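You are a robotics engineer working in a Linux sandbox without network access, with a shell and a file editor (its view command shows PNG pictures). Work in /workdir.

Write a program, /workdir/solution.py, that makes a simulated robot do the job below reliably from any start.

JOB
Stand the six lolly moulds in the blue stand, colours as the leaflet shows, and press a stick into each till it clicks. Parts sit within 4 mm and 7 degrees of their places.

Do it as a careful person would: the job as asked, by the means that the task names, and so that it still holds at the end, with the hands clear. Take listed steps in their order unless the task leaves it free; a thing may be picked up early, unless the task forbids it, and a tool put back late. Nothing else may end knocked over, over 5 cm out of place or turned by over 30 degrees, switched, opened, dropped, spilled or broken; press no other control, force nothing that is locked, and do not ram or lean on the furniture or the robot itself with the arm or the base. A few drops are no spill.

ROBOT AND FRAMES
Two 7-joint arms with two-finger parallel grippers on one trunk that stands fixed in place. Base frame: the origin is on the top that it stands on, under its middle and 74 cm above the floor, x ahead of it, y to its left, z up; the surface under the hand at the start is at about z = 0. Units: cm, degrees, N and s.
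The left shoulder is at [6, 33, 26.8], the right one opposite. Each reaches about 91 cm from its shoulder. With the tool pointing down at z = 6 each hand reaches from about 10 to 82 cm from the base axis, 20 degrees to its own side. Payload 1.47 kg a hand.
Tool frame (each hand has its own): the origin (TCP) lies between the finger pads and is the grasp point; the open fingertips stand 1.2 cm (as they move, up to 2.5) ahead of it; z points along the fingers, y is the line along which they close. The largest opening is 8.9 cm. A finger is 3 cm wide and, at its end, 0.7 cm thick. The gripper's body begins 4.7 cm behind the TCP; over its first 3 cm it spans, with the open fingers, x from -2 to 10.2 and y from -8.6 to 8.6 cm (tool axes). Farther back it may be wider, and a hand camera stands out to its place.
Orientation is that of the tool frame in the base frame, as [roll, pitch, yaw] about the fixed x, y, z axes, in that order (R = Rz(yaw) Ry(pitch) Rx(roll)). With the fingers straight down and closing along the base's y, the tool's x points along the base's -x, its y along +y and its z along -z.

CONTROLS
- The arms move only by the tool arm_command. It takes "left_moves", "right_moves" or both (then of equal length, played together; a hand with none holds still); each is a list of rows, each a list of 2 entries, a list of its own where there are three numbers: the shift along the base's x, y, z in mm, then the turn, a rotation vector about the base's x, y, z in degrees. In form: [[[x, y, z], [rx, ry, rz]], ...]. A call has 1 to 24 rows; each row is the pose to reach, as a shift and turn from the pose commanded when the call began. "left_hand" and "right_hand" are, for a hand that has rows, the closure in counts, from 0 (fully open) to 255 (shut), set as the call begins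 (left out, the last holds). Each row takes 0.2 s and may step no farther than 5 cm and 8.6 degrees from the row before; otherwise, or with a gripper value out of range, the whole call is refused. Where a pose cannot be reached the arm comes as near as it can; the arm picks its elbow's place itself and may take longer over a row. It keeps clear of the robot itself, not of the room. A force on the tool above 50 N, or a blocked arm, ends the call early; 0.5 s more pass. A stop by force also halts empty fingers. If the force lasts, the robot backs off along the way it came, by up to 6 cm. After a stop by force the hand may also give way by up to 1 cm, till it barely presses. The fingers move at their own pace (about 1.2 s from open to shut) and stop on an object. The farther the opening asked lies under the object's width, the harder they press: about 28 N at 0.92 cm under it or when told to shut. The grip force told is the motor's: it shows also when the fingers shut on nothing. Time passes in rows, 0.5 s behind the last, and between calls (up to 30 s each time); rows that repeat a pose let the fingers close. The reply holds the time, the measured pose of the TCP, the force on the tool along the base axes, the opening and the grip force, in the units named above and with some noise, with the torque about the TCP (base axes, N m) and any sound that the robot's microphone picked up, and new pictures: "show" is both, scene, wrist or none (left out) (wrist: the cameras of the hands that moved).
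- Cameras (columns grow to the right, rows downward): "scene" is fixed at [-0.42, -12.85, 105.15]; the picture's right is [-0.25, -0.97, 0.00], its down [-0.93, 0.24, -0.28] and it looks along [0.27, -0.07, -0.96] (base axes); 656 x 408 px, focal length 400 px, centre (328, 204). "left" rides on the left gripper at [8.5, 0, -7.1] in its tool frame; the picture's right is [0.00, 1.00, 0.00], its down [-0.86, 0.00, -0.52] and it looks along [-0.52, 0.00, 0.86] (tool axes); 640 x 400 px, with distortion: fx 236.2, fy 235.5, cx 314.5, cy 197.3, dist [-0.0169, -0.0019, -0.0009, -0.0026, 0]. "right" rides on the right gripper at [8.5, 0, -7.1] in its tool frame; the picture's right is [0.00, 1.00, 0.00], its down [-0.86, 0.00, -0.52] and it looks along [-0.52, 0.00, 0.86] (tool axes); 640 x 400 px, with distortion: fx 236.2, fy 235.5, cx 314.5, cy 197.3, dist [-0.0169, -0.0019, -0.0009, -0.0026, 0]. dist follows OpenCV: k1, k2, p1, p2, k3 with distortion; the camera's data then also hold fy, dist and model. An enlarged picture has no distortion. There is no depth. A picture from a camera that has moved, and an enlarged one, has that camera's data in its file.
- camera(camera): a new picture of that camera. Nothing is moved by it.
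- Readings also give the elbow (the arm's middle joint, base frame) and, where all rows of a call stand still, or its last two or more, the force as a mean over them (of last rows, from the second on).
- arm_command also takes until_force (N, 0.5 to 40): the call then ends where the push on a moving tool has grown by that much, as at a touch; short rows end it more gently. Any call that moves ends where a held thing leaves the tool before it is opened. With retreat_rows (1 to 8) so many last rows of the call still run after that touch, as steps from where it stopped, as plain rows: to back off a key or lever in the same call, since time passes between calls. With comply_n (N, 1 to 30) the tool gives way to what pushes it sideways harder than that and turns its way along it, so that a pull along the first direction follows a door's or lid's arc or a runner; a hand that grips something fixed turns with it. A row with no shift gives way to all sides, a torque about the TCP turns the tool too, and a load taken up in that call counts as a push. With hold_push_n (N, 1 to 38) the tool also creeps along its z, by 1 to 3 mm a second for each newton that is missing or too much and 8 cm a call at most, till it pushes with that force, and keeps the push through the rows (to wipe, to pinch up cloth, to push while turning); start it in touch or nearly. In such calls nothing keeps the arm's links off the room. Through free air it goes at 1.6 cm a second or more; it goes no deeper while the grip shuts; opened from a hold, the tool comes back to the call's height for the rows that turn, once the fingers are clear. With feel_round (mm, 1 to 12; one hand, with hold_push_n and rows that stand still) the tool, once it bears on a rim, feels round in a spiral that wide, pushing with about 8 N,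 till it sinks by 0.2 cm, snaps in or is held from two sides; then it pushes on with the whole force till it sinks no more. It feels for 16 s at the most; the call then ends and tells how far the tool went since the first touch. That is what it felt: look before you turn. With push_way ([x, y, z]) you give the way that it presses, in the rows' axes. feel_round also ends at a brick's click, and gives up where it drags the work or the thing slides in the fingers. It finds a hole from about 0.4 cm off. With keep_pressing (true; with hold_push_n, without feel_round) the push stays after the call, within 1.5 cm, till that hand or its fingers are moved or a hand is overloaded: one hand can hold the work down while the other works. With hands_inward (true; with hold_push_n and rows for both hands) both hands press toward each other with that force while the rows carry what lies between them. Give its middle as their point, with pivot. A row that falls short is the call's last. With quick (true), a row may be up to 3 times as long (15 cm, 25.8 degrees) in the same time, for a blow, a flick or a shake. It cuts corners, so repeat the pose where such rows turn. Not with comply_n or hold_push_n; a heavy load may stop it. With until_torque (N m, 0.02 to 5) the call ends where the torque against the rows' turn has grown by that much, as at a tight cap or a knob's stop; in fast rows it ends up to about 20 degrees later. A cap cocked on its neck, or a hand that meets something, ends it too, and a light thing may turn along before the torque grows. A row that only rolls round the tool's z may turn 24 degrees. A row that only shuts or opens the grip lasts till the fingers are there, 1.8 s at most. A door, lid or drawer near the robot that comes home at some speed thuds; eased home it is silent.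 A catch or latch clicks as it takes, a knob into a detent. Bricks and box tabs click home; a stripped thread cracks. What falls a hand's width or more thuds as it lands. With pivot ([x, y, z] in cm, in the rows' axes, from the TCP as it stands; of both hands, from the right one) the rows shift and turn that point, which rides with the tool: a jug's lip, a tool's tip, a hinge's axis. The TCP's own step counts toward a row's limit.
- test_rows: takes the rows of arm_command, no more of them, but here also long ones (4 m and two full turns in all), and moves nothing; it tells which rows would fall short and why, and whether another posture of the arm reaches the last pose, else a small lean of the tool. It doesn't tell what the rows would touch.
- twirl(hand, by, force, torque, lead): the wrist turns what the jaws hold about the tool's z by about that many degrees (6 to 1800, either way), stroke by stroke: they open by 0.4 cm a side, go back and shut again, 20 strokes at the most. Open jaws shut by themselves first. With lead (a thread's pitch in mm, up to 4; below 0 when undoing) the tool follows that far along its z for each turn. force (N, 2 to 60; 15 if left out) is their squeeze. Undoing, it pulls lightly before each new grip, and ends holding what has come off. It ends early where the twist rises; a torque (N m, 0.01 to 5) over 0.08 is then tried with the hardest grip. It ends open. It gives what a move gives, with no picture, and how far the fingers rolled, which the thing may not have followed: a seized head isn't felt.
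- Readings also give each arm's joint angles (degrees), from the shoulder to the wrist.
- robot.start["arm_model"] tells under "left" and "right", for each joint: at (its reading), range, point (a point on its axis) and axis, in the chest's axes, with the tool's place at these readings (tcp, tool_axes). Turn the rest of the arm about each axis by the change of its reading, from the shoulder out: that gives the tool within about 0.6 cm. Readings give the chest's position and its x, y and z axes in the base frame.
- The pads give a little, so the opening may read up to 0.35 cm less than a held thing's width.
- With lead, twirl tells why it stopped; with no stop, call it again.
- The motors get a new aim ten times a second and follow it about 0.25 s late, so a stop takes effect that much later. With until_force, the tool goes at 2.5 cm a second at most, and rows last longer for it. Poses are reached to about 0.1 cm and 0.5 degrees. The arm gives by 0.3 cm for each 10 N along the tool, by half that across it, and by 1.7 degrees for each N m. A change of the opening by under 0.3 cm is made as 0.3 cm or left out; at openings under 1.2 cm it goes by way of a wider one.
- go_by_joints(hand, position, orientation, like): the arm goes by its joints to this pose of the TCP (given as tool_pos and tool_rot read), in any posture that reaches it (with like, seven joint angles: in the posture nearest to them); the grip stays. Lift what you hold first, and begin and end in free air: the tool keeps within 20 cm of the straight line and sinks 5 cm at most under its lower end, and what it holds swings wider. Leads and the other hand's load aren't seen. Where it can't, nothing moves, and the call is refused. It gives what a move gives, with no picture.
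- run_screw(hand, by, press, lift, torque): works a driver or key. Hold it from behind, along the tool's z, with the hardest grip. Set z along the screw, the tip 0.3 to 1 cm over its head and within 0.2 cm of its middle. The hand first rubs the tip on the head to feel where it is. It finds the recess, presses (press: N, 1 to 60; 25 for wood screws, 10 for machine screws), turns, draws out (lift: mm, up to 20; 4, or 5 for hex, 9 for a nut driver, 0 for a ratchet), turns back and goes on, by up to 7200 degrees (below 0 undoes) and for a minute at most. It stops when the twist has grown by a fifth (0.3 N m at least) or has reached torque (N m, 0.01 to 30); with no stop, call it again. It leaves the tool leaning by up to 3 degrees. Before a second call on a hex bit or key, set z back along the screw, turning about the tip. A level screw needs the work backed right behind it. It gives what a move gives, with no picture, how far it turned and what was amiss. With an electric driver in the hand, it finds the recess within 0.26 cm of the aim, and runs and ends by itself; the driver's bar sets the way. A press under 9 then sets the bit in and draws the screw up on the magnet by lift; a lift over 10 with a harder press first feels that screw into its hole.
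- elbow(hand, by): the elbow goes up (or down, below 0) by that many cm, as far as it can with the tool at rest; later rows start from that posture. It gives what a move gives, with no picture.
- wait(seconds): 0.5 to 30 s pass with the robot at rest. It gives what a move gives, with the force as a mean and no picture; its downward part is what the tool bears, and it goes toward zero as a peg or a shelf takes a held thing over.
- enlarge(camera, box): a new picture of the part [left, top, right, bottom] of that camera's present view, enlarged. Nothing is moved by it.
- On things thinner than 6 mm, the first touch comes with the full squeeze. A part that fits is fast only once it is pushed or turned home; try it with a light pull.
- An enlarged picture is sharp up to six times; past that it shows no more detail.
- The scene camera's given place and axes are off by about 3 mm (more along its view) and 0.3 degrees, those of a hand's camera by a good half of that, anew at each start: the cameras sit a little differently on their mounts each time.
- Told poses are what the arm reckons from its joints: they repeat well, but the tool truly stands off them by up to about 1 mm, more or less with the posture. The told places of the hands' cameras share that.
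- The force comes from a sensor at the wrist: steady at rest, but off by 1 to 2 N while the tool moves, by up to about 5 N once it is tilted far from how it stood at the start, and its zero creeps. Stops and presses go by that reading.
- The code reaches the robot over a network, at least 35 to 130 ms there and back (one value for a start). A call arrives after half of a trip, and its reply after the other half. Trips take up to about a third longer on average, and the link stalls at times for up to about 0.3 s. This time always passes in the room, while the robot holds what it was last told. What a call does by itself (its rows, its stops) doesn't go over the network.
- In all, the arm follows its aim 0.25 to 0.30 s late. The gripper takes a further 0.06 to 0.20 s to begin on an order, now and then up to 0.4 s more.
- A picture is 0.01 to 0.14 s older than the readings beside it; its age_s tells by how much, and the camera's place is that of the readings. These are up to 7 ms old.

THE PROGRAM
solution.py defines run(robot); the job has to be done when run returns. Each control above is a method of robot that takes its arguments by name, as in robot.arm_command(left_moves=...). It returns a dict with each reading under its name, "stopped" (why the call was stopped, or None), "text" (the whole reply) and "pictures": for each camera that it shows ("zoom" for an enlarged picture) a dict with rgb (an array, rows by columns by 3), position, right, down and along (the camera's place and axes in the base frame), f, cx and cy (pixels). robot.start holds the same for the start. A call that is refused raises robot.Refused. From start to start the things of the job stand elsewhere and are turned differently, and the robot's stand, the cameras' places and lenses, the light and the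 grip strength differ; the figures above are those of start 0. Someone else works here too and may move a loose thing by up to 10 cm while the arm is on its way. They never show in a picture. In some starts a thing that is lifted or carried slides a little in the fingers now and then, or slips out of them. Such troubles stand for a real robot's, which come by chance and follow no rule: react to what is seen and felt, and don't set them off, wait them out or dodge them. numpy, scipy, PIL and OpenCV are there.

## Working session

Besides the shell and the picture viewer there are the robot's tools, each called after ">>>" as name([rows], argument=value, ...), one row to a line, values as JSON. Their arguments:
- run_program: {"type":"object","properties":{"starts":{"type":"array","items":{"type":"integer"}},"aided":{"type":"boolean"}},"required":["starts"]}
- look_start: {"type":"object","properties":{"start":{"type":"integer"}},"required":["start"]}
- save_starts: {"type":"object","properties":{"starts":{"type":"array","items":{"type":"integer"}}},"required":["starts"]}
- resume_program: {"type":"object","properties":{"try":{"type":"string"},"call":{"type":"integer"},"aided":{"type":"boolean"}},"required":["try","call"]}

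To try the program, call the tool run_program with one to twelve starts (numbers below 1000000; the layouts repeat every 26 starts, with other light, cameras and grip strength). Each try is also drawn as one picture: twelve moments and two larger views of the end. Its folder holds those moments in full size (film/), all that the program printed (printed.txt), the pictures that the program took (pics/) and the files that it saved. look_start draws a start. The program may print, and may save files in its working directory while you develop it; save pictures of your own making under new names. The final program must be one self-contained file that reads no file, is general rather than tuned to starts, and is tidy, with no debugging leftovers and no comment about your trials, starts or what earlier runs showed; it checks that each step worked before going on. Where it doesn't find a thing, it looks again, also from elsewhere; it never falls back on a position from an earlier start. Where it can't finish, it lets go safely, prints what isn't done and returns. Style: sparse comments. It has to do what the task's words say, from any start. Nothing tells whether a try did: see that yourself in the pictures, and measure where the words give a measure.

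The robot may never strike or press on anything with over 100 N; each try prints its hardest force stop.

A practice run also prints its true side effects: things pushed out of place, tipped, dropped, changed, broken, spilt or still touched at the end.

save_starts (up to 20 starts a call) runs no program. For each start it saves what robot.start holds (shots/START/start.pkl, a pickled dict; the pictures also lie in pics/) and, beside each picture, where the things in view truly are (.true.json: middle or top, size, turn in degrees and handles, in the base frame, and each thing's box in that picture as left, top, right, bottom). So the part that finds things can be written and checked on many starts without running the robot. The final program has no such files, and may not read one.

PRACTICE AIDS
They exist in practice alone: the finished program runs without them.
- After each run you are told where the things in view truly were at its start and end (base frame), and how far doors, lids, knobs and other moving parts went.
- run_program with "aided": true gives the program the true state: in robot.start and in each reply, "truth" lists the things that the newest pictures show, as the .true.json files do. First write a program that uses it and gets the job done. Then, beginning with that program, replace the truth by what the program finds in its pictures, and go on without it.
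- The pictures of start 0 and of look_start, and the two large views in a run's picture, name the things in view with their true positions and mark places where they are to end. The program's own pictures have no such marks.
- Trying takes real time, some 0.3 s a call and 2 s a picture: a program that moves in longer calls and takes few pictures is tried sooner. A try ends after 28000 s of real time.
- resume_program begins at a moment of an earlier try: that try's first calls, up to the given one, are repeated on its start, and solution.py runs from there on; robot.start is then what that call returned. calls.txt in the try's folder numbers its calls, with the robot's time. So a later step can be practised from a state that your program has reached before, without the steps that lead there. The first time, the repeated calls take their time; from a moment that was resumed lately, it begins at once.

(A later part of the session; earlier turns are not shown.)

```bash
cd /workdir && sed -n 1,290p dev/p6_job.py
```

```text
# ---------------------------------------------------------------- the job

# bearing, radius, height, lean and yaw of the tool for a look across the table
FIRST_LOOKS = {"left": [(-45, 30, 40, 12, 15), (-45, 34, 38, 52, 0)],
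               "right": [(-40, 34, 39, 15, 30), (0, 34, 39, 50, 0), (35, 40, 39, 50, -10), (45, 40, 39, 15, -35)]}
FURTHER_LOOKS = {"left": [(-20, 22, 40, 25, 40), (-60, 30, 40, 0, -60)],
                 "right": [(-75, 30, 39, 25, 0), (-20, 30, 39, 0, 110), (20, 26, 39, 30, 0), (60, 34, 39, 0, -120)]}
BACK_OFF = shift(z=-9)


def crowding(room):
    """The cost of so little room beside the hand."""
    return np.inf if room < -0.25 else 2 * max(0.8 - room, 0) + 10 * max(0.3 - room, 0)


def clusters(spots):
    while spots:
        group = spots[:1]
        for _ in range(3):
            group = [s for s in spots if norm((s - np.mean(group, 0))[:2]) < 24]
        spots = [s for s in spots if not any(s is g for g in group)]
        yield group


def takes(held, width, options, then=()):
    """Yields (cost, grasp), best first, for the options that a hand at this pose on a part leaves to the other.

    Where grasps are given that are to come then, it has to leave room for one of these in turn.
    """
    def apart(a, b):
        return np.degrees(np.arccos(np.clip(a[:3, 2] @ b[:3, 2], -1, 1)))

    def surcharge(grasp):
        boxes = hand_boxes(grasp.opening)
        room = clearance(grasp.pose, boxes, cloud, 2.0)
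        if room > 0.3 and then:
            room = min(room, max((clearance(grasp.pose, boxes, hand, 2.0) for last, hand in later
                                  if 70 < apart(grasp.pose, last.pose) < 122), default=0))
        return max(1.5 - room, 0) if room > 0.3 else np.inf

    cloud = np.vstack([Hand(held, w).cloud for w in (width, width + 1.7)])
    later = [(last, Hand(last.pose, last.opening).cloud) for last in then]
    return cheapest([(cost + abs(apart(g.pose, held) - 95) / 40, g) for g, cost in options.items()
                     if 58 < apart(g.pose, held) < 128], surcharge, priced=True)


class Job:
    def __init__(self, robot):
        readings = dict(robot.start)
        self.scene = Scene()
        self.arms = [Arm(robot, name, readings, self.scene) for name in ("left", "right")]
        self.troubles = (Setback, robot.Refused)
        self.steps = [(kind, k) for kind in (Mould, Stick) for k in range(6)]
        self.flavours = {}
        self.stale = set()
        self.leads = {Mould: [], Stick: []}
        self.misses = []
        self.snags = Counter()
        self.finishes = {}

    def other(self, arm):
        return self.arms[arm is self.arms[0]]

    def todo(self):
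        return [(kind, k) for kind, k in self.steps if k not in self.scene.done[kind]]

    # ---- getting about

    def obstacles(self, *skip):
        return np.vstack([thing.cloud for thing in self.scene.things(*skip)])

    def route(self, arm, goal, width=0.0, onward=None):
        """A clear way to the goal from which the arm can also go straight onward, or None."""
        other = self.other(arm)
        cloud = np.vstack([self.obstacles()] + [t.cloud for t in [Hand(other.tool, other.width), *other.load()]])
        boxes = arm.bulk(width)
        floor = both_halves(boxes)

        def room(m):
            return min(clearance(m, boxes, cloud, arriving=False), apply(m, floor)[:, 2].min() - 1)

        def is_clear(m):
            return room(m) > min(margin, first - 0.3 + gap(m, arm.aim) / 5, last - 0.3 + gap(m, goal) / 5)

        if (last := room(goal)) < 0.3 or arm.strains(goal)[0] == np.inf:
            return None
        arm.unwind(lambda m: room(m) > 1.5)
        first, refusals = room(arm.aim), 0
        beyond = [] if onward is None else straight(goal, onward, 2.5)
        for margin, height, pull in itertools.product((2.5, 1.1), (0, 19, 23, 27, 33, 40), (0, 8, 16, -8)):
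            a, b = (shift(z=max(height - m[2, 3], 0)) @ m for m in (arm.aim, goal))
            sweep = arm.swing(a, b, pull)
            path = straight(arm.aim, a) + sweep + straight(b, goal)
            if sweep and all(map(is_clear, path)) and arm.manages(path + beyond):
                if arm.reaches(path + beyond):
                    return path
                if (refusals := refusals + 1) == 3:
                    break
        return None

    def travel(self, arm, goals, width=None, onward=None):
        """Goes to the first of the goals that there is a way to, and tells whether there was one."""
        for goal in goals:
            if path := self.route(arm, goal, width or 0.0, onward):
                arm.follow(path, width=width)
                return True
        return False

    def park(self, arm):
        if not arm.parked:
            bearings, radius = ((25, 0, -15, -35), 22) if arm.side > 0 else ((-60, -35, -80, -10), 30)
            arm.parked = self.travel(arm, (arm.polar(bearing, radius, 39) for bearing in bearings))

    # ---- looking

    def sweep(self, looks):
        views = {}
        for arm in self.arms:
            if self.scene.leaflet:
                self.park(self.other(arm))
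            views[arm] = [arm.look() for look in looks[arm.name] if self.travel(arm, [arm.polar(*look)], OPEN)]
            if arm.side > 0 and not self.scene.leaflet:
                self.travel(arm, [arm.polar(-15, 20, 40)])
        return views

    def survey(self):
        scene = self.scene
        for arm in self.arms:
            high = shift(z=max(38 - arm.aim[2, 3], 0)) @ arm.aim
            near = pose(high[:3, :3], arm.polar(arm.bearing(high), 28, high[2, 3])[:3, 3])
            arm.play(straight(arm.aim, high) + straight(high, near), width=OPEN)
        views = []
        for arm, own in self.sweep(FIRST_LOOKS).items():
            arm.mount_error = mount_error(own or [arm.look()])
            views += [view.corrected(arm.mount_error) for view in own]
        if not scene.find_fixtures(views):
            views += sum(self.sweep(FURTHER_LOOKS).values(), [])
            if not scene.find_fixtures(views):
                raise Setback("the leaflet or the stand is not to be seen")
        self.read_leaflet()
        for kind in (Mould, Stick):
            self.leads[kind] = scene.spots(kind, views)
            self.search(kind)
        if not scene.learn_flavours():
            raise Setback("three pairs of moulds are not to be seen")

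    def read_leaflet(self):
        """Learns which colour each step sets and which column it ends in."""
        leaflet, arm = self.scene.leaflet, self.arms[1]
        for aside, radius in ((0, 32), (15, 28), (-15, 28), (0, 22)):
            if not self.travel(arm, [arm.polar(arm.bearing(leaflet.pose) + aside, radius, 38, 50, -aside)], OPEN):
                continue
            view = arm.look(apply(leaflet.pose, Leaflet.loops[0]))
            clear = refine(leaflet, [view], [], (0.5, 0.5, 0.2, 0.5, 0.5, 1.5), (0.6, 0.4, 0.3)) > 0.3
            spots = apply(leaflet.pose, np.vstack([Leaflet.step_icons, Leaflet.finished_row]))
            if clear and view.sees(spots).all():
                hues = np.reshape([hue([view], spot + lattice(slab(0.5, 0.5, 0, 0), 0.25)) for spot in spots], (2, 3))
                if np.diff(np.sort(hues)).min() > 10 and np.abs(np.diff(np.sort(hues), axis=0)).max() < 20:
                    by_step, by_column = hues.argsort().argsort().tolist()
                    self.flavours = {k: by_column[k % 3] for k in range(6)}
                    self.steps[:6] = [(Mould, by_column.index(f) + row) for f in by_step for row in (0, 3)]
                    return
        raise Setback("the leaflet cannot be read")

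    def look_around(self, area, sides):
        """Close views of an area from several sides."""
        box = corners((*area, 1, 8))
        middle, views = pose(at=box.mean(0)), []
        for arm in sorted(self.arms, key=lambda a: a.radius(middle) + 18 * (a.side > 0)):
            self.park(self.other(arm))
            for yaw, lean in sides[::-1 if arm.joints[6] * arm.side > 0 else 1]:
                tries = (34, 0, lean), (38, 25, lean), (38, -25, lean), (38, 0, -lean / 2 - 5)
                goals = (viewpoint(middle[:3, 3], far, arm.bearing(middle) + yaw + d, slant) for far, d, slant in tries)
                if self.travel(arm, goals, OPEN):
                    views.append(arm.look(box))
            if len(views) > 1:
                break
        return views

    def search(self, kind):
        """Finds the parts of a kind that aren't in place yet, starting where they were last seen."""
        scene = self.scene
        spots = [part.middle for part in scene.loose[kind]] + self.leads[kind]
        for looks in (FIRST_LOOKS, FURTHER_LOOKS, None):
            for group in clusters(spots):
                if views := self.look_around(around(group, 7), kind.sides):
                    scene.follow_fixtures(kind, views, group)
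                    scene.find_parts(kind, views, around(group, 12))
            if looks is None or not scene.missing(kind):
                break
            views = sum(self.sweep(looks).values(), [])
            scene.follow_stand(views)
            spots = scene.spots(kind, views)
        self.leads[kind] = []
        self.stale.discard(kind)

    def fit_held(self, arm, view, cover=()):
        """Measures how the part sits in the hand."""
        if not arm.holds():
            raise Setback(f"the {arm.part.name} has left the hand")
        part, = arm.load()
        things = self.scene.things() + list(cover)
        evidence = Evidence([view], type(part), cover)
        spread = (0.6, 0.12, 0.6) + ((1.5, 12, 2) if arm.grasp.site == "top" else (8, 15, 8))
        pivot = shift(z=1.3)
        slides = [pivot @ turn("y", a) @ inv(pivot) @ shift(x, 0, z)
                  for a, x, z in itertools.product((0, 20, -20, 45, -45), (0, 1, -1), (0, 1.2))]
        for group in (slides[:1], slides):
            guesses = [type(part)(arm.tool @ slide @ arm.in_hand) for slide in group]
            for guess in guesses:
                guess.agreement = refine(guess, [view], things, spread, (0.6, 0.35, 0.2, 0.1, 0.07), arm.tool[:3, :3])
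            best = max(guesses, key=lambda g: g.agreement * evidence.support(g))
            if best.agreement > 0.38:
                break
        if best.agreement < 0.2 or evidence.support(best) < 1.5:
            raise Setback(f"the {part.name} is not to be seen in the hand")
        arm.in_hand = inv(arm.tool) @ best.pose
        arm.load()

    # ---- picking up

    def pick_options(self, parts):
        """Yields (arm, part, grasp) for taking one of the parts, best first."""
        scene, options, clouds = self.scene, [], {}
        for part in parts:
            cloud = self.obstacles(part)
            clouds[part] = cloud[norm(cloud[:, :2] - part.middle[:2], axis=1) < 32]
            raised = np.vstack([part.cloud[::5] + (0, 0, z) for z in (1, 2, 3.5, 5)])
            buried = sum(other.distance(raised).min() < -0.1 for other in scene.loose[type(part)] if other is not part)
            grasps = [g for g in part.grasps() if part.pose[2, :3] @ g.pose[:3, 2] < -0.55]
            tools = part.pose @ np.reshape([g.pose for g in grasps], (-1, 4, 4))
            costs = np.array([g.cost + (180 - tilt(m)) / 25 + 4 * buried for g, m in zip(grasps, tools)])
            for miss in self.misses:
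                costs += 2.5 * ((norm((tools - miss)[:, :3, 3], axis=1) < 2) & (tools[:, :3, 0] @ miss[:3, 0] > 0.8))
            for arm in self.arms:
                for grasp, cost in zip(grasps, costs + arm.strains_up(tools) + 0.3 * arm.parked):
                    options.append((cost + min(self.finishes[arm].get(grasp, 5), 5), (arm, part, grasp)))
        for arm, part, grasp in cheapest(options, lambda o: crowding(self.room(o[1], o[2], clouds[o[1]]))):
            if (grasp in self.finishes[arm] or isinstance(part, Mould)
                    or self.next_grasps(arm, grasp.settled, grasp.width, 1)):
                yield arm, part, grasp

    def room(self, part, grasp, cloud):
        tool = part.pose @ grasp.pose
        shut, wide = hand_boxes(grasp.width), hand_boxes(grasp.opening)
        tips, body = apply(tool, both_halves([*shut[:2], *wide[:2]])), apply(tool, both_halves(wide[2:]))
        above = min(3 * (tips[:, 2].min() - self.scene.floor(tips)) - 0.1, body[:, 2].min() - 1.2)
        return min(clearance(tool, wide, cloud, 1.0), above)

    def seize(self, parts):
        """Closes a hand on one of the parts and returns that arm."""
        tried = []
        for arm, part, grasp in itertools.islice(self.pick_options(parts), 150):
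            tool = part.pose @ grasp.pose
            if any(a is arm and gap(m, tool) < 2 and angle_between(m, tool) < 12 for a, m in tried):
                continue
            self.park(self.other(arm))
            routes = (self.route(arm, tool @ shift(z=-back), grasp.opening, tool) for back in (8, 13))
            if path := next(filter(None, routes), None):
                break
            tried.append((arm, tool))
        else:
            raise Setback(f"there is no way to take a {parts[0].name}")
        arm.follow(path, width=grasp.opening)
        if not self.scene.follow_part(part, arm.look(part.cloud, 6)):
            self.misses.append(tool)
            raise Setback(f"the {part.name} no longer lies as it did")
        cloud, finishes = self.obstacles(part), self.finishes[arm]
        alike = [g for g in part.grasps() if g.site == grasp.site and (g in finishes) == (grasp in finishes)
                 and g.pose[:3, 2] @ grasp.pose[:3, 2] > 0.95 and g.pose[:3, 0] @ grasp.pose[:3, 0] > 0.9]
        costs = [g.cost + finishes.get(g, 0) + angle_between(g.pose, grasp.pose) / 30 for g in alike]
        costs += arm.strains([part.pose @ g.pose for g in alike])
        grasp = next(cheapest(zip(costs, alike), lambda g: crowding(self.room(part, g, cloud))), None)
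        if grasp is None:
            self.misses.append(tool)
            raise Setback(f"there is no room for the fingers at the {part.name}")
        self.close_on(arm, part, grasp, gap(arm.aim, part.pose @ grasp.pose))
        self.scene.loose[type(part)].remove(part)
        return arm

    def close_on(self, arm, part, grasp, back):
        tool = part.pose @ grasp.pose
        ready = tool @ shift(z=-back)
        arm.follow(straight(arm.aim, ready, 1.0) + [ready], width=grasp.opening)
        if arm.line(tool, 0.5, until_force=6):
            if gap(arm.tool, tool) > 0.4:
                self.misses.append(tool)
                arm.line(ready)
```

```bash
cd /workdir && sed -n 290,560p dev/p6_job.py; cat dev/debug.py; cat logv.sh
```

```text
                arm.line(ready)
                raise Setback(f"the fingers met something on their way to the {part.name}")
            arm.line(arm.aim @ shift(z=-0.15))
        arm.grip(grasp.width - part.pinch)
        arm.part, arm.grasp, arm.in_hand = part, grasp, inv(arm.tool) @ tool @ inv(grasp.settled)
        if not arm.holds() or arm.width > grasp.width + 0.4:
            self.misses.append(tool)
            self.release(arm)
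            raise Setback(f"the fingers missed the {part.name}")

    def lift(self, arm):
        low = arm.load()[0].cloud[:, 2].min()
        free, up = (shift(z=z) @ arm.aim for z in (1.5, max(12 - low, 7)))
        arm.follow(straight(arm.aim, free, 0.5) + straight(free, up, 1.5))

    def release(self, arm):
        arm.grip(max(arm.grasp.opening, arm.width + 1.2))
        arm.part = None
        free = arm.aim @ shift(z=-3)
        arm.play(straight(arm.aim, free, 1.0) + straight(free, arm.aim @ BACK_OFF))

    # ---- from hand to hand

    def next_grasps(self, giver, held, width, count):
        """The best (cost, grasp) for the other hand: those that finish the step, else those that lead there."""
        own, others = ({g: g.cost + cost for g, cost in self.finishes[arm].items()} for arm in (giver, self.other(giver)))
        found = list(itertools.islice(takes(held, width, others), count))
        if len(found) < count:
            finishes = own or others
            between = {g: g.cost + 4 for g in Stick.grasps() if g.site in ("flange", "blade") and g.square}
            then = sorted(finishes, key=finishes.get)[:4]
            found += itertools.islice(takes(held, width, between, then), count - len(found))
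        return found

    def meetings(self, giver, grasp):
        """Poses of the held part, with their costs, in which both hands reach it, leaning towards each other."""
        hands = {giver: inv(giver.in_hand), self.other(giver): grasp.pose}
        left, right = (hands[arm] for arm in self.arms)
        own = inv(frame(right[:3, 2] - left[:3, 2], right[:3, 2] + left[:3, 2], (left[:3, 3] + right[:3, 3]) / 2))
        places, costs = [], []
        for x, y, z, yaw, lean in itertools.product((25, 32, 39), (-14, -7, 0, 7, 14), (13, 21),
                                                    (0, 22, -22, 44, -44), (0, 22, -22)):
            places.append(flat(x, y, yaw, z) @ turn("y", lean) @ turn("z", 90) @ DOWN @ own)
            costs.append(abs(x - 32) / 30 + abs(y) / 30 + (z - 13) / 12 + abs(yaw) / 80 + abs(lean) / 80
                         + max(22 - norm((x, y) - self.scene.stand.pose[:2, 3]), 0) / 10)
        for arm, hand in hands.items():
            costs += np.maximum(*(arm.strains(np.array(places) @ m) for m in (hand, hand @ BACK_OFF)))
        return zip(costs, places)

    def hand_over(self, giver):
        """Passes the stick to the other hand. Returns the arm that then holds it."""
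        taker, part, cloud = self.other(giver), giver.part, self.obstacles()
        self.park(taker)

        def surcharge(plan):
            grasp, place = plan
            rooms = (clearance(place @ inv(giver.in_hand), giver.bulk(6.0), cloud),
                     clearance(place @ grasp.pose, hand_boxes(grasp.opening), cloud))
            return 0 if min(rooms) > 3 else np.inf

        plans = [(cost + more, (grasp, place)) for more, grasp in self.next_grasps(giver, inv(giver.in_hand), giver.width, 16)
                 for cost, place in self.meetings(giver, grasp)]
        for grasp, place in itertools.islice(cheapest(plans, surcharge), 0, 60, 4):
            goal = place @ inv(giver.in_hand)
            if self.travel(giver, [goal], onward=goal @ BACK_OFF):
                tool = giver.load()[0].pose @ grasp.pose
                if self.travel(taker, [tool @ BACK_OFF], grasp.opening, tool):
                    break
        else:
            raise Setback("there is no way to hand the stick over")
        hand = Hand(giver.tool, giver.width)
        self.fit_held(giver, taker.look(part.cloud, 2.5), [hand])
        now = part.pose @ grasp.pose
        if gap(now, tool) > 2.5 or clearance(now, hand_boxes(grasp.opening), hand.cloud) < 0.2:
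            return giver
        self.close_on(taker, part, grasp, gap(taker.aim, now))
        self.release(giver)
        self.park(giver)
        return taker

    # ---- putting in place

    def placings(self, arm, kind, k, grasps):
        """The (cost, grasp, tool's pose) with which the arm can put a part so held into seat k, best first."""
        seat = self.scene.seat(kind, k)
        cloud = np.vstack([t.cloud for t in self.scene.things() if norm((t.pose - seat)[:2, 3]) > 2])
        cloud = cloud[norm(cloud[:, :2] - seat[:2, 3], axis=1) < 25]
        ways = [(g, seat @ m @ g.settled) for g in grasps if g.site == "top" for m in (np.eye(4), HALF_TURN)]
        tools = np.reshape([tool for _, tool in ways], (-1, 4, 4))
        found = [(strain + crowding(clearance(tool, hand_boxes(grasp.opening), cloud, 1.0) - 0.3), grasp, tool)
                 for (grasp, tool), strain in zip(ways, arm.strains_up(tools)) if strain < np.inf]
        found = [(cost + 2 * self.snags[arm, kind, k], grasp, tool) for cost, grasp, tool in found if cost < 10]
        return sorted(found, key=lambda way: way[0])

    def ways_in(self, arm, k):
        return self.placings(arm, type(arm.part), k, [replace(arm.grasp, settled=inv(arm.in_hand))])

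    def aim_at(self, arm, k):
        """Hovers over seat k and returns the tool's pose that puts the held part there."""
        scene, part = self.scene, arm.part
        kind = type(part)
        for _ in range(4):
            seat = scene.seat(kind, k)
            ways = sorted(self.ways_in(arm, k), key=lambda way: way[0] + angle_between(way[2], arm.aim) / 400)
            if not any(self.travel(arm, [HOVER @ tool], onward=tool) for _, _, tool in ways):
                self.snags[arm, kind, k] += 1
                raise Setback(f"there is no way to put the {part.name} in")
            view = arm.look(np.vstack([scene.stand.cloud, arm.load()[0].cloud, seat[:3, 3]]), 1)
            self.fit_held(arm, view)
            if not scene.follow_stand([view], [part]):
                arm.line(shift(z=10) @ arm.aim)
                if not scene.follow_stand([arm.look()], arm.load()):
                    raise Setback("the stand is not where it was")
            elif gap(seat, scene.seat(kind, k)) < 1.5 and angle_between(nearer_flip(seat, part.pose), part.pose) < 8:
                seat = scene.seat(kind, k)
                if kind is Stick:
                    if not (mould := scene.seen_in_seat(Mould, k, view, [part])):
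                        raise Setback("the mould is not to be seen in its socket")
                    seat = mould.pose @ Stick.seat
                return nearer_flip(seat, part.pose) @ inv(arm.in_hand)
        raise Setback(f"the {part.name} does not stay in line with its place")

    def insert(self, arm, k):
        kind = type(arm.part)
        for _ in range(3):
            goal = self.aim_at(arm, k)
            above = shift(z=arm.aim[2, 3] - goal[2, 3]) @ goal
            arm.follow(straight(arm.aim, above, 1.0) + straight(above, shift(z=kind.depth + 2.5) @ goal, 1.5))
            if not arm.line(shift(z=0.8) @ goal, 0.42, until_force=5):
                arm.line(shift(z=-0.5) @ goal, 0.08, until_force=4, loaded=True)
            if not arm.clicked and (abs(arm.tool[2, 3] - goal[2, 3]) > kind.short or not arm.holds()):
                self.fit_held(arm, arm.look(arm.load()[0].cloud, 2.5))
            height = (arm.load()[0].pose - self.scene.seat(kind, k))[2, 3]
            if arm.clicked or abs(height) <= kind.short:
                return
            arm.line(above, 1.5)
        raise Setback(f"the {kind.name} does not go in")

    def press(self, arm):
        """Pushes ever harder till the stick clicks. Between the pushes it is let go, to settle in the opening."""
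        poised = arm.aim
        for n, force in enumerate((13, 24, 32, 39)):
            if n and not arm.clicked:
                arm.grip(arm.grasp.opening)
                arm.line(shift(z=min(arm.aim[2, 3] - poised[2, 3], 0)) @ poised)
                arm.grip(0)
            if not arm.clicked:
                arm.line(shift(z=-2.0) @ arm.aim, 0.1, until_force=force, loaded=True)
        self.release(arm)
        if not arm.clicked:
            raise Setback("the stick did not click")

    def confirm(self, arm, kind, k):
        scene = self.scene
        view = arm.look(np.vstack([scene.stand.cloud, kind(scene.seat(kind, k)).cloud]), 1)
        scene.follow_stand([view], [kind(scene.seat(kind, k))])
        if not scene.seen_in_seat(kind, k, view):
            raise Setback(f"the {kind.name} is not to be seen in its place")
        scene.done[kind].add(k)

    def put_down(self, arm):
        """Sets what the hand holds on a bare patch of the table, within reach of both arms."""
        part, cloud = arm.part, self.obstacles()
        self.park(self.other(arm))
        tool = pose(inv(arm.in_hand)[:3, :3]) if isinstance(part, Mould) else DOWN
        height = max(-apply(tool @ arm.in_hand, np.vstack(part.hulls))[:, 2].min(), fingertip(arm.width))
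        low = np.vstack([cloud[cloud[:, 2] < 20][::5], *(t.pose[:3, 3] for t in self.scene.trays.values())])[:, :2]
        goals, costs = [], []
        for x, y in itertools.product(range(14, 50, 3), range(-21, 22, 3)):
            cost = max(10 - norm(low - (x, y), axis=1).min(), 0) + max(a.radius(shift(x, y)) for a in self.arms) / 15
            goals += [flat(x, y, yaw, height) @ tool for yaw in range(0, 360, 90)]
            costs += [cost] * 4
        for index in np.argsort(costs + arm.strains_up(goals))[:40]:
            if self.travel(arm, [HOVER @ goals[index]], onward=goals[index]):
                break
        if not arm.line(shift(z=height + 2 - arm.aim[2, 3]) @ arm.aim, 0.6, until_force=5):
            arm.line(shift(z=-3) @ arm.aim, 0.15, until_force=3, loaded=True)
        self.leads[type(part)].append(arm.load()[0].middle)
        self.stale.add(type(part))
        self.release(arm)

    # ---- the whole

    def do_step(self, kind, k):
        """Fills seat k, or else puts a part down where it is easier to take for that."""
        scene = self.scene
        if kind in self.stale:
            self.search(kind)
        fitting = [p for p in scene.loose[kind] if kind is Stick or scene.flavour(p) == self.flavours[k]]
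        there = [p for p in scene.loose[kind] if norm((p.pose - scene.seat(kind, k))[:2, 3]) < 3]
        parts = there or [p for p in fitting if kind is Mould or not any(scene.sits(p, j, 3) for j in range(6))]
        if not parts:
            raise Setback(f"no {kind.name} for this place is to be seen")
        if kind is Mould and parts[0] in fitting and scene.sits(parts[0], k):
            scene.loose[kind].remove(parts[0])
            scene.done[kind].add(k)
            return
        self.finishes = {arm: {grasp: cost for cost, grasp, _ in self.placings(arm, kind, k, kind.grasps())[::-1]}
                         for arm in self.arms}
        for arm in self.arms:
            arm.clicked = False
        arm = self.seize(parts)
        if not (kind is Stick and scene.sits(arm.part, k, 3)):
            self.lift(arm)
            for _ in range(6):
                if kind is Stick and not self.ways_in(arm, k):
                    arm = self.hand_over(arm)
            if arm.part not in fitting or not self.ways_in(arm, k):
                self.put_down(arm)
                return
            self.insert(arm, k)
        self.leads[kind].append(scene.seat(kind, k)[:3, 3])
        if kind is Stick:
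            self.press(arm)
        else:
            self.release(arm)
        self.confirm(arm, kind, k)
        self.leads[kind].pop()

    def let_go(self):
        for arm in self.arms:
            if arm.part:
                arm.grip(None)
                if arm.grips():
                    self.put_down(arm)
                else:
                    self.leads[type(arm.part)].append(arm.load()[0].middle)
                    arm.part = None

    def attempt(self, action, *details, times=1):
        """Tells whether the action went through."""
        for _ in range(times):
            try:
                action(*details)
                return True
            except self.troubles as trouble:
                print(f"Setback: {trouble}.")
        return False

    def work(self):
        if self.attempt(self.survey, times=2):
            spare = 24
            for kind, k in self.steps:
                for _ in range(8 if kind is Mould or k in self.scene.done[Mould] else 0):
                    if not self.attempt(self.do_step, kind, k):
                        self.stale.add(kind)
                        self.attempt(self.let_go, times=3)
                    if k in self.scene.done[kind] or (spare := spare - 1) < 0:
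                        break
        for arm in self.arms:
            self.attempt(self.park, arm, times=2)


def run(robot):
    job = Job(robot)
    job.work()
    for kind, k in job.todo():
        print(f"Not done: the {kind.name} in the {('back', 'front')[k // 3]} row, {('left', 'middle', 'right')[k % 3]}.")


# ---- development logging
import pickle as _pk, time as _tm, traceback as _tb
np.set_printoptions(precision=2, suppress=True, linewidth=200)
import re
_LOG, _M = [], []
def _f(m): return '(%.2f %.2f %.2f y%.0f t%.1f)' % (*m[:3, 3], heading(m[:3, 0]), tilt(m))
def _wrap(owner, name, after):
    get, put = (owner.get, owner.__setitem__) if isinstance(owner, dict) else (lambda n: getattr(owner, n), lambda n, v: setattr(owner, n, v))
    fn = get(name)
    def w(*a, **k):
        r = fn(*a, **k); after(r, *a, **k); return r
    put(name, w)
class _Spy:
    def __init__(s, r): s.r, s.n, s.start, s.Refused, s.truth, s.pics = r, 0, r.start, r.Refused, [], 0
    def __getattr__(s, name):
        def call(**k):
            if s.n > 1100: raise RuntimeError('too many calls')
            r = getattr(s.r, name)(**k); s.n += 1
            if name == 'enlarge': s.truth = r.get('truth', []); s.pics += 1
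            if name == 'test_rows' and 'short' in r['text']: print('   #%d' % s.n, re.sub(r'(, \d+)+ ', '.. ', r['text'])[:130]); _M.append('#%d %s %s' % (s.n, r['text'], np.array(list(k.values())[0]).round().tolist()))
            if name == 'go_by_joints': h = k['hand']; _M.append('#%d elbow %s %s j%s like %s from %s clock %s %s' % (s.n, h, r[h + '_tool_pos'], [round(a) for a in r[h + '_joint angles']], np.round(k['like']), np.round(k['position'], 2), r['clock'], r['stopped']))
            if name == 'arm_command':
                h = 'left' if 'left_moves' in k else 'right'
                _M.append('#%d %s %d %s %s j%s el%s w%s F%s' % (s.n, h, len(k[h + '_moves']), r[h + '_tool_pos'], r[h + '_tool_rot'], [round(a) for a in r[h + '_joint angles']], [round(a) for a in r[h + '_elbow']], r[h + '_width'], r[h + '_contact_force']))
                heard = [l for l in r['text'].splitlines() if l.startswith('heard')]
                if r['stopped'] or heard: print("   #%d" % s.n, h, "uf", k.get("until_force"), re.sub(r"stopped in |\(.*?\)|the force on the tool changed.*|the commanded.*", "", str(r["stopped"]))[:60], heard, r[h + '_tool_pos'], r[h + '_contact_force'], 'w', r[h + '_width'])
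            return r
        return call
def _true(part):
    c = apply(part.pose, (0, 0, -.85) if isinstance(part, Stick) else (0, 0, 4))
    T = [t for t in _S.truth if t['name'].endswith('lolly ' + part.name)]
    if not T: return ''
    t = min(T, key=lambda t: norm(c - t['centre'])); return 'err %s t%.1f' % (c - t['centre'], tilt(part.pose) - t['tilt'])
def _look(v, arm, *a):
    _LOG.append(dict(n=_S.n, pic=dict(rgb=np.uint8(v.rgb), f=v.focal, cx=v.centre[0] + .5, cy=v.centre[1] + .5, position=v.eye, right=v.axes[:, 0], down=v.axes[:, 1], along=v.axes[:, 2]),
                     tool=v.tool, width=arm.width, hand=arm.name, truth=_S.truth, things=[(type(t).__name__, t.pose.copy()) for t in _J.scene.things()],
                     arms=[(a.tool, a.width, a.part and type(a.part).__name__, a.in_hand) for a in _J.arms]))
_wrap(Arm, 'look', _look)
_Q = []
_wrap(globals(), 'refine', lambda r, t, *a, **k: _Q.append('%s%.2f' % (type(t).__name__[:2], r)))
def _q():
    s = ' '.join(_Q[-6:]); _Q.clear(); return s
_wrap(Scene, 'find_parts', lambda r, s, kind, v, area: (_Q.clear(), print('#%d found' % _S.n, kind.name, area, *['\n     %s s%.1f q%.2f %s' % (_f(p.pose), p.support, p.agreement, p.shade or '') for p in s.loose[kind]])))
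_wrap(Scene, 'follow_part', lambda r, s, p, v: print('#%d follow' % _S.n, p.name, r, _f(p.pose), _true(p), 'sup %.1f left %.1f' % (s.evidence(type(p), [v], p).support(p), s.evidence(type(p), [v]).left_over(Region(p.middle, 11, 7))), _q()))
_wrap(Scene, 'follow_stand', lambda r, s, *a: print('#%d stand' % _S.n, r, _f(s.stand.pose), _q()))
_wrap(Job, 'fit_held', lambda r, j, arm, *a: print('#%d held' % _S.n, arm.name, arm.grasp.site, 'd', (arm.in_hand @ arm.grasp.settled)[:3, 3], Rotation.from_matrix((arm.in_hand @ arm.grasp.settled)[:3, :3]).as_rotvec(degrees=True).round(1), _true(arm.part), len(_Q), _q()))
_wrap(Job, 'close_on', lambda r, j, arm, p, g, b: print('#%d closed' % _S.n, arm.name, g.site, g.width, 'open %.1f' % g.opening, 'cost %.2f' % g.cost, 'room %.2f' % j.room(p, g, j.obstacles(p)), 'w', arm.width, _f(arm.tool), 'j', arm.joints.astype(int).tolist()))
_wrap(Job, 'aim_at', lambda r, j, arm, k: print('#%d aim' % _S.n, k, _f(r), _q()))
_wrap(Job, 'do_step', lambda r, j, kind, k: print('#%d ======== done' % _S.n, kind.name, k, k in j.scene.done[kind], 'clock', j.arms[0].readings['clock']))
_wrap(Scene, 'seen_in_seat', lambda r, s, kind, k, *a: print('#%d seat' % _S.n, kind.name, k, r and (inv(s.seat(kind, k)) @ r.pose)[:3, 3], r and _true(r), _q()))
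_init = Job.__init__
def _i(j, robot):
    global _J; _J = j; _init(j, robot)
Job.__init__ = _i
_run = run
def run(robot):
    global _S; _S = _Spy(robot); t = _tm.process_time()
    import io, contextlib
    out = io.StringIO()
    with contextlib.redirect_stdout(out):
        try: _run(_S)
        except Exception: print('CRASH', _tb.format_exc())
    open('log.txt', 'w').write(out.getvalue()); open('moves.txt', 'w').write('\n'.join(_M))
    print(*[l[:70] for l in out.getvalue().splitlines() if l.startswith(('Setb', 'A stick', 'Not', 'CRASH'))][:6], 'cpu %.0f pics %d' % (_tm.process_time() - t, _S.pics), sep='\n')
    for l in _LOG: l['pic']['rgb'] = cv2.imencode('.jpg', l['pic']['rgb'][..., ::-1], [cv2.IMWRITE_JPEG_QUALITY, 98, cv2.IMWRITE_JPEG_SAMPLING_FACTOR, cv2.IMWRITE_JPEG_SAMPLING_FACTOR_444])[1]
    _pk.dump(_LOG, open('log.pkl', 'wb'))
#!/bin/bash
# brief view of a run's log: only what is out of the ordinary
for d in "$@"; do echo "== $d"; grep -E "Setback|A stick|seat .* None|Not done|CRASH|Error|False|left the tool|thud|uf (5|6) |uf None" $d/log.txt | cut -c1-150; echo "refusals $(grep -c 'fall short' $d/log.txt)"; done
```

>>> run_program(starts=[15,20,24,27,29,30,32,33])

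```text
start 15: the program ran to its end; ended at 845 s after 479 calls; force stops 0; side effects: none; picture: runs/019_start15/film.png
truly, at the start (base frame, cm): lolly stand middle [38.7, -29.0, 1.8], turned 84.0 degrees; carrot lolly mould middle [40.2, -0.7, 4.5], turned -87.0 degrees; mango lolly mould middle [40.5, -8.2, 4.5], turned -87.0 degrees; berry lolly mould middle [39.8, 6.8, 4.5], turned -87.0 degrees; carrot lolly mould middle [34.8, -8.5, 4.5], turned 114.0 degrees; mango lolly mould middle [28.4, -9.6, 4.5], turned 93.0 degrees; berry lolly mould middle [30.2, -1.2, 4.5], turned -87.0 degrees; lolly stick middle [37.6, -48.3, 2.5], turned -160.0 degrees; lolly stick middle [40.8, -56.5, 6.0], turned -90.0 degrees; lolly stick middle [40.8, -64.0, 6.0], turned -90.0 degrees; lolly stick middle [23.0, -47.2, 2.1], turned -87.0 degrees; lolly stick middle [26.8, -56.0, 2.6], turned 129.0 degrees; lolly stick middle [34.1, -60.8, 2.6], turned -91.0 degrees; white mould tray middle [35.2, -0.9, 0.7], turned -87.0 degrees; white stick tray middle [35.8, -56.5, 3.1], turned -90.0 degrees; smoothie lollies leaflet middle [61.2, -23.2, 13.3], turned -91.0 degrees
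truly, at the end (base frame, cm): lolly stand middle [38.7, -29.1, 1.8], turned 84.0 degrees; carrot lolly mould middle [43.0, -22.4, 4.8], turned -96.0 degrees; mango lolly mould middle [42.3, -29.5, 4.8], turned -97.0 degrees; berry lolly mould middle [41.4, -36.6, 4.8], turned -96.0 degrees; carrot lolly mould middle [29.7, -8.4, 1.9], turned 103.0 degrees; mango lolly mould middle [21.5, -10.8, 2.2], turned 97.0 degrees; berry lolly mould middle [34.4, -35.9, 4.8], turned -96.0 degrees; lolly stick middle [37.6, -48.3, 2.5], turned -160.0 degrees; lolly stick middle [42.3, -29.5, 7.9], turned -98.0 degrees; lolly stick middle [43.0, -22.4, 7.9], turned -95.0 degrees; lolly stick middle [23.0, -47.2, 2.1], turned -87.0 degrees; lolly stick middle [34.4, -35.9, 7.9], turned 84.0 degrees; lolly stick middle [41.4, -36.6, 7.9], turned -97.0 degrees; white stick tray middle [35.8, -56.5, 3.1], turned -90.0 degrees
Setback: the mould has left the hand.
Setback: the mould no longer lies as it did.
Setback: the mould no longer lies as it did.
Setback: the mould no longer lies as it did.
Setback: the mould no longer lies as it did.
Setback: the fingers missed the mould.
cpu 112 pics 109

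start 20: the program ran to its end; ended at 650 s after 374 calls; force stops 0; side effects: none; picture: runs/019_start20/film.png
truly, at the start (base frame, cm): lolly stand middle [39.3, -28.3, 1.8], turned -92.0 degrees; carrot lolly mould middle [43.7, -2.7, 4.5], turned 44.0 degrees; mango lolly mould middle [44.1, -11.1, 4.5], turned -90.0 degrees; berry lolly mould middle [41.8, 4.9, 4.5], turned -47.0 degrees; carrot lolly mould middle [36.9, -3.0, 4.5], turned -30.0 degrees; mango lolly mould middle [21.0, -1.5, 4.0], turned 33.0 degrees; berry lolly mould middle [19.5, 6.1, 4.0], turned 28.0 degrees; lolly stick middle [42.0, -46.7, 2.5], turned -145.0 degrees; lolly stick middle [40.8, -56.5, 6.0], turned -90.0 degrees; lolly stick middle [40.8, -64.0, 6.0], turned -90.0 degrees; lolly stick middle [32.4, -45.4, 2.7], turned -174.0 degrees; lolly stick middle [30.8, -56.5, 6.0], turned -90.0 degrees; lolly stick middle [30.8, -64.0, 6.0], turned -90.0 degrees; white mould tray middle [35.8, -1.5, 0.7], turned -90.0 degrees; white stick tray middle [35.8, -56.5, 3.1], turned -90.0 degrees; smoothie lollies leaflet middle [59.6, -22.0, 13.3], turned -90.0 degrees
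truly, at the end (base frame, cm): lolly stand middle [39.3, -28.5, 1.8], turned -92.0 degrees; carrot lolly mould middle [43.1, -21.4, 4.8], turned 88.0 degrees; mango lolly mould middle [42.9, -28.6, 4.8], turned -92.0 degrees; berry lolly mould middle [42.7, -35.8, 4.8], turned -92.0 degrees; carrot lolly mould middle [33.6, -9.2, 1.9], turned -172.0 degrees; mango lolly mould middle [35.7, -28.4, 4.8], turned 88.0 degrees; berry lolly mould middle [35.4, -35.6, 4.8], turned 88.0 degrees; lolly stick middle [42.0, -46.7, 2.5], turned -145.0 degrees; lolly stick middle [43.1, -21.4, 7.9], turned -93.0 degrees; lolly stick middle [42.9, -28.6, 7.9], turned -92.0 degrees; lolly stick middle [35.4, -35.6, 7.9], turned 88.0 degrees; lolly stick middle [35.7, -28.4, 7.9], turned -92.0 degrees; lolly stick middle [42.7, -35.8, 7.9], turned -92.0 degrees; white stick tray middle [35.8, -56.5, 3.1], turned -90.0 degrees
Setback: the mould no longer lies as it did.
Setback: the mould has left the hand.
Setback: the mould no longer lies as it did.
Setback: the mould no longer lies as it did.
Setback: the mould no longer lies as it did.
Setback: the mould no longer lies as it did.
cpu 77 pics 81

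start 24: the program ran to its end; ended at 625 s after 330 calls; force stops 0; side effects: none; picture: runs/019_start24/film.png
truly, at the start (base frame, cm): lolly stand middle [36.2, -28.8, 1.8], turned -126.0 degrees; carrot lolly mould middle [39.7, -4.7, 4.5], turned 109.0 degrees; mango lolly mould middle [40.2, -11.5, 4.5], turned 8.0 degrees; berry lolly mould middle [44.3, 3.8, 4.5], turned -119.0 degrees; carrot lolly mould middle [33.5, -9.7, 4.5], turned 101.0 degrees; mango lolly mould middle [34.7, 4.6, 4.5], turned -156.0 degrees; berry lolly mould middle [20.0, -8.6, 4.0], turned -22.0 degrees; lolly stick middle [40.6, -49.2, 6.0], turned -87.0 degrees; lolly stick middle [40.9, -56.7, 6.0], turned -87.0 degrees; lolly stick middle [41.3, -64.2, 6.0], turned -87.0 degrees; lolly stick middle [34.2, -52.9, 2.6], turned 102.0 degrees; lolly stick middle [29.9, -61.8, 2.5], turned -105.0 degrees; lolly stick middle [22.9, -53.9, 2.1], turned -105.0 degrees; white mould tray middle [35.8, -1.5, 0.7], turned -90.0 degrees; white stick tray middle [35.9, -56.9, 3.1], turned -87.0 degrees; smoothie lollies leaflet middle [61.1, -26.2, 13.3], turned -91.0 degrees
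truly, at the end (base frame, cm): lolly stand middle [36.1, -28.9, 1.8], turned -126.0 degrees; carrot lolly mould middle [43.4, -25.2, 4.8], turned 54.0 degrees; mango lolly mould middle [33.2, -26.8, 4.8], turned 54.0 degrees; berry lolly mould middle [34.8, -36.8, 4.8], turned -126.0 degrees; carrot lolly mould middle [37.4, -21.0, 4.8], turned 54.0 degrees; mango lolly mould middle [39.0, -31.0, 4.8], turned -126.0 degrees; berry lolly mould middle [29.0, -32.6, 4.8], turned 54.0 degrees; lolly stick middle [39.0, -31.0, 7.9], turned -125.0 degrees; lolly stick middle [43.4, -25.2, 7.9], turned 54.0 degrees; lolly stick middle [34.8, -36.8, 7.9], turned -126.0 degrees; lolly stick middle [37.4, -21.0, 7.9], turned -126.0 degrees; lolly stick middle [29.0, -32.6, 7.9], turned -127.0 degrees; lolly stick middle [33.2, -26.8, 7.9], turned 54.0 degrees; white stick tray middle [35.9, -56.9, 3.1], turned -87.0 degrees
cpu 39 pics 54

start 27: the program ran to its end; ended at 1155 s after 619 calls; force stops 0; side effects: none; picture: runs/019_start27/film.png
truly, at the start (base frame, cm): lolly stand middle [35.3, -30.3, 1.8], turned 28.0 degrees; carrot lolly mould middle [43.8, -1.9, 4.5], turned 92.0 degrees; mango lolly mould middle [40.4, -10.8, 4.5], turned -95.0 degrees; berry lolly mould middle [44.0, 6.1, 4.5], turned -100.0 degrees; carrot lolly mould middle [35.5, -6.8, 4.5], turned -125.0 degrees; mango lolly mould middle [37.3, 5.3, 4.5], turned -31.0 degrees; berry lolly mould middle [27.8, -3.0, 4.5], turned 42.0 degrees; lolly stick middle [42.1, -46.2, 2.6], turned -164.0 degrees; lolly stick middle [29.5, -67.0, 2.6], turned 14.0 degrees; lolly stick middle [37.5, -63.6, 2.6], turned -49.0 degrees; lolly stick middle [33.6, -48.0,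 2.6], turned 45.0 degrees; lolly stick middle [30.8, -56.5, 6.0], turned -90.0 degrees; lolly stick middle [22.7, -46.5, 2.1], turned -116.0 degrees; white mould tray middle [36.0, -2.9, 0.7], turned -95.0 degrees; smoothie lollies leaflet middle [60.9, -29.0, 13.3], turned -92.0 degrees; white stick tray middle [35.8, -56.5, 3.1], turned -90.0 degrees
truly, at the end (base frame, cm): lolly stand middle [35.2, -30.3, 1.8], turned 28.0 degrees; carrot lolly mould middle [43.3, -30.0, 4.8], turned 28.0 degrees; mango lolly mould middle [33.5, -27.0, 4.8], turned -152.0 degrees; berry lolly mould middle [30.6, -36.8, 4.8], turned -152.0 degrees; carrot lolly mould middle [40.0, -23.7, 4.8], turned -152.0 degrees; mango lolly mould middle [37.0, -33.4, 4.8], turned 28.0 degrees; berry lolly mould middle [27.1, -30.5, 4.8], turned -152.0 degrees; lolly stick middle [37.0, -33.4, 7.9], turned 29.0 degrees; lolly stick middle [30.6, -36.8, 7.9], turned 28.0 degrees; lolly stick middle [33.5, -27.0, 7.9], turned -152.0 degrees; lolly stick middle [27.1, -30.5, 7.9], turned 28.0 degrees; lolly stick middle [43.3, -30.0, 7.9], turned 27.0 degrees; lolly stick middle [40.0, -23.7, 7.9], turned 27.0 degrees; white stick tray middle [35.8, -56.5, 3.1], turned -90.0 degrees
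Setback: the mould does not go in.
Setback: the stick has left the hand.
Setback: the stick has left the hand.
cpu 126 pics 114

start 29: the program ran to its end; ended at 700 s after 360 calls; force stops 0; side effects: none; picture: runs/019_start29/film.png
truly, at the start (base frame, cm): lolly stand middle [37.4, -27.5, 1.8], turned -7.0 degrees; carrot lolly mould middle [42.5, -0.1, 4.5], turned -94.0 degrees; mango lolly mould middle [41.9, -7.6, 4.5], turned -94.0 degrees; berry lolly mould middle [43.1, 7.4, 4.5], turned -94.0 degrees; carrot lolly mould middle [20.8, -8.1, 4.0], turned -83.0 degrees; mango lolly mould middle [29.3, -6.1, 4.5], turned -126.0 degrees; berry lolly mould middle [36.8, -0.6, 4.5], turned -76.0 degrees; lolly stick middle [19.6, -53.4, 2.1], turned -41.0 degrees; lolly stick middle [34.9, -58.8, 2.6], turned 9.0 degrees; lolly stick middle [34.6, -64.0, 3.8], turned 96.0 degrees; lolly stick middle [28.4, -49.9, 6.0], turned -86.0 degrees; lolly stick middle [29.0, -57.4, 6.0], turned -86.0 degrees; lolly stick middle [34.9, -47.4, 2.6], turned -83.0 degrees; white mould tray middle [37.6, 0.3, 0.7], turned -94.0 degrees; smoothie lollies leaflet middle [61.6, -31.7, 13.3], turned -92.0 degrees; white stick tray middle [34.0, -57.0, 3.1], turned -86.0 degrees
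truly, at the end (base frame, cm): lolly stand middle [37.4, -27.5, 1.8], turned -7.0 degrees; carrot lolly mould middle [29.8, -30.2, 4.8], turned 173.0 degrees; mango lolly mould middle [37.9, -23.9, 4.8], turned -7.0 degrees; berry lolly mould middle [44.1, -31.9, 4.8], turned 173.0 degrees; carrot lolly mould middle [30.7, -23.2, 4.8], turned -7.0 degrees; mango lolly mould middle [36.9, -31.0, 4.8], turned 173.0 degrees; berry lolly mould middle [44.9, -24.8, 4.8], turned 173.0 degrees; lolly stick middle [44.1, -31.9, 7.9], turned -7.0 degrees; lolly stick middle [36.9, -31.0, 7.9], turned -7.0 degrees; lolly stick middle [29.8, -30.2, 7.9], turned -7.0 degrees; lolly stick middle [37.9, -23.9, 7.9], turned -7.0 degrees; lolly stick middle [30.7, -23.2, 7.9], turned -7.0 degrees; lolly stick middle [44.9, -24.8, 7.9], turned -7.0 degrees; white stick tray middle [33.9, -57.0, 3.1], turned -86.0 degrees
cpu 41 pics 56

start 30: the program ran to its end; ended at 703 s after 367 calls; force stops 0; side effects: none; picture: runs/019_start30/film.png
truly, at the start (base frame, cm): lolly stand middle [32.1, -22.5, 1.8], turned -85.0 degrees; carrot lolly mould middle [36.7, 4.1, 4.5], turned 164.0 degrees; mango lolly mould middle [39.0, -4.4, 4.5], turned -92.0 degrees; berry lolly mould middle [39.0, 10.4, 4.5], turned 156.0 degrees; carrot lolly mould middle [16.6, 6.8, 4.0], turned 47.0 degrees; mango lolly mould middle [18.1, -0.6, 4.0], turned -99.0 degrees; berry lolly mould middle [27.1, -0.1, 4.5], turned 49.0 degrees; lolly stick middle [38.6, -40.6, 2.6], turned 7.0 degrees; lolly stick middle [33.8, -48.7, 2.6], turned 179.0 degrees; lolly stick middle [36.1, -59.2, 6.0], turned -92.0 degrees; lolly stick middle [18.7, -46.7, 1.8], turned 85.0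 degrees; lolly stick middle [26.3, -51.4, 6.0], turned -92.0 degrees; lolly stick middle [28.8, -56.3, 2.6], turned 168.0 degrees; white mould tray middle [30.8, 3.5, 0.7], turned -90.0 degrees; smoothie lollies leaflet middle [56.6, -24.9, 13.3], turned -92.0 degrees
truly, at the end (base frame, cm): lolly stand middle [32.1, -22.7, 1.8], turned -85.0 degrees; carrot lolly mould middle [35.1, -15.3, 4.8], turned 95.0 degrees; mango lolly mould middle [35.8, -22.4, 4.8], turned -85.0 degrees; berry lolly mould middle [29.2, -30.3, 4.8], turned 95.0 degrees; carrot lolly mould middle [28.0, -15.9, 4.8], turned 95.0 degrees; mango lolly mould middle [28.6, -23.0, 4.8], turned -85.0 degrees; berry lolly mould middle [36.4, -29.5, 4.8], turned 95.0 degrees; lolly stick middle [36.4, -29.5, 7.9], turned 95.0 degrees; lolly stick middle [28.0, -15.9, 7.9], turned 95.0 degrees; lolly stick middle [35.1, -15.3, 7.9], turned -84.0 degrees; lolly stick middle [28.6, -23.0, 7.9], turned 95.0 degrees; lolly stick middle [35.8, -22.4, 7.9], turned -86.0 degrees; lolly stick middle [29.2, -30.3, 7.9], turned 95.0 degrees; white stick tray middle [31.3, -51.6, 3.1], turned -92.0 degrees
Setback: the mould no longer lies as it did.
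cpu 44 pics 59

start 32: the program ran to its end; ended at 790 s after 421 calls; force stops 0; side effects: none; picture: runs/019_start32/film.png
truly, at the start (base frame, cm): lolly stand middle [36.9, -30.1, 1.8], turned -91.0 degrees; carrot lolly mould middle [26.5, -18.0, 4.0], turned 90.0 degrees; mango lolly mould middle [40.3, -1.0, 4.5], turned -175.0 degrees; berry lolly mould middle [40.0, 6.8, 4.5], turned -67.0 degrees; carrot lolly mould middle [22.5, 3.3, 4.0], turned -122.0 degrees; mango lolly mould middle [32.7, -1.0, 4.5], turned 42.0 degrees; berry lolly mould middle [27.9, -7.2, 4.5], turned 178.0 degrees; lolly stick middle [41.4, -49.3, 6.0], turned -93.0 degrees; lolly stick middle [35.6, -57.6, 2.6], turned -32.0 degrees; lolly stick middle [40.6, -64.3, 6.0], turned -93.0 degrees; lolly stick middle [23.8, -47.8, 1.8], turned 85.0 degrees; lolly stick middle [34.0, -51.1, 2.6], turned -11.0 degrees; lolly stick middle [26.3, -62.2, 2.8], turned -83.0 degrees; white mould tray middle [35.8, -1.5, 0.7], turned -90.0 degrees; smoothie lollies leaflet middle [61.1, -25.7, 13.3], turned -89.0 degrees; white stick tray middle [36.0, -56.5, 3.1], turned -93.0 degrees
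truly, at the end (base frame, cm): lolly stand middle [36.8, -30.2, 1.8], turned -91.0 degrees; carrot lolly mould middle [33.3, -22.9, 4.8], turned 89.0 degrees; mango lolly mould middle [33.2, -30.1, 4.8], turned -91.0 degrees; berry lolly mould middle [40.2, -37.5, 4.8], turned -91.0 degrees; carrot lolly mould middle [40.5, -23.1, 4.8], turned -91.0 degrees; mango lolly mould middle [40.4, -30.3, 4.8], turned 89.0 degrees; berry lolly mould middle [33.1, -37.4, 4.8], turned 88.0 degrees; lolly stick middle [40.4, -30.3, 7.9], turned -90.0 degrees; lolly stick middle [33.2, -30.1, 7.9], turned -91.0 degrees; lolly stick middle [40.5, -23.1, 7.9], turned -91.0 degrees; lolly stick middle [33.3, -22.9, 7.9], turned 89.0 degrees; lolly stick middle [33.1, -37.4, 7.9], turned 88.0 degrees; lolly stick middle [40.2, -37.5, 7.9], turned 89.0 degrees; white stick tray middle [36.0, -56.5, 3.1], turned -93.0 degrees
Setback: the mould has left the hand.
Setback: the stick has left the hand.
cpu 60 pics 70

start 33: the program ran to its end; ended at 763 s after 383 calls; force stops 0; side effects: none; picture: runs/019_start33/film.png
truly, at the start (base frame, cm): lolly stand middle [35.1, -27.5, 1.8], turned -85.0 degrees; carrot lolly mould middle [40.8, -1.5, 4.5], turned -90.0 degrees; mango lolly mould middle [43.4, -11.6, 4.5], turned -19.0 degrees; berry lolly mould middle [40.8, 6.0, 4.5], turned -90.0 degrees; carrot lolly mould middle [20.2, -9.6, 4.0], turned -70.0 degrees; mango lolly mould middle [26.9, -4.4, 4.5], turned 102.0 degrees; berry lolly mould middle [34.2, -2.4, 4.5], turned 36.0 degrees; lolly stick middle [36.0, -48.4, 2.6], turned -24.0 degrees; lolly stick middle [33.6, -65.6, 2.6], turned 116.0 degrees; lolly stick middle [42.5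, -63.3, 6.0], turned -119.0 degrees; lolly stick middle [29.1, -45.4, 2.7], turned 179.0 degrees; lolly stick middle [13.4, -54.5, 2.8], turned 178.0 degrees; lolly stick middle [42.5, -45.4, 2.7], turned -176.0 degrees; white mould tray middle [35.8, -1.5, 0.7], turned -90.0 degrees; smoothie lollies leaflet middle [61.3, -23.6, 13.3], turned -88.0 degrees; white stick tray middle [35.8, -56.5, 3.1], turned -90.0 degrees
truly, at the end (base frame, cm): lolly stand middle [35.2, -27.3, 1.8], turned -85.0 degrees; carrot lolly mould middle [30.9, -20.5, 4.8], turned -85.0 degrees; mango lolly mould middle [38.8, -27.0, 4.8], turned -85.0 degrees; berry lolly mould middle [32.2, -34.8, 4.8], turned -85.0 degrees; carrot lolly mould middle [38.0, -19.8, 4.8], turned -85.0 degrees; mango lolly mould middle [31.5, -27.6, 4.8], turned 95.0 degrees; berry lolly mould middle [39.4, -34.2, 4.8], turned 95.0 degrees; lolly stick middle [31.5, -27.6, 7.9], turned 95.0 degrees; lolly stick middle [39.4, -34.2, 7.9], turned 95.0 degrees; lolly stick middle [38.0, -19.8, 7.9], turned -86.0 degrees; lolly stick middle [32.2, -34.8, 7.9], turned -85.0 degrees; lolly stick middle [30.9, -20.5, 7.9], turned -85.0 degrees; lolly stick middle [38.8, -27.0, 7.9], turned -85.0 degrees; white stick tray middle [35.8, -56.5, 3.1], turned -90.0 degrees
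cpu 46 pics 57
```

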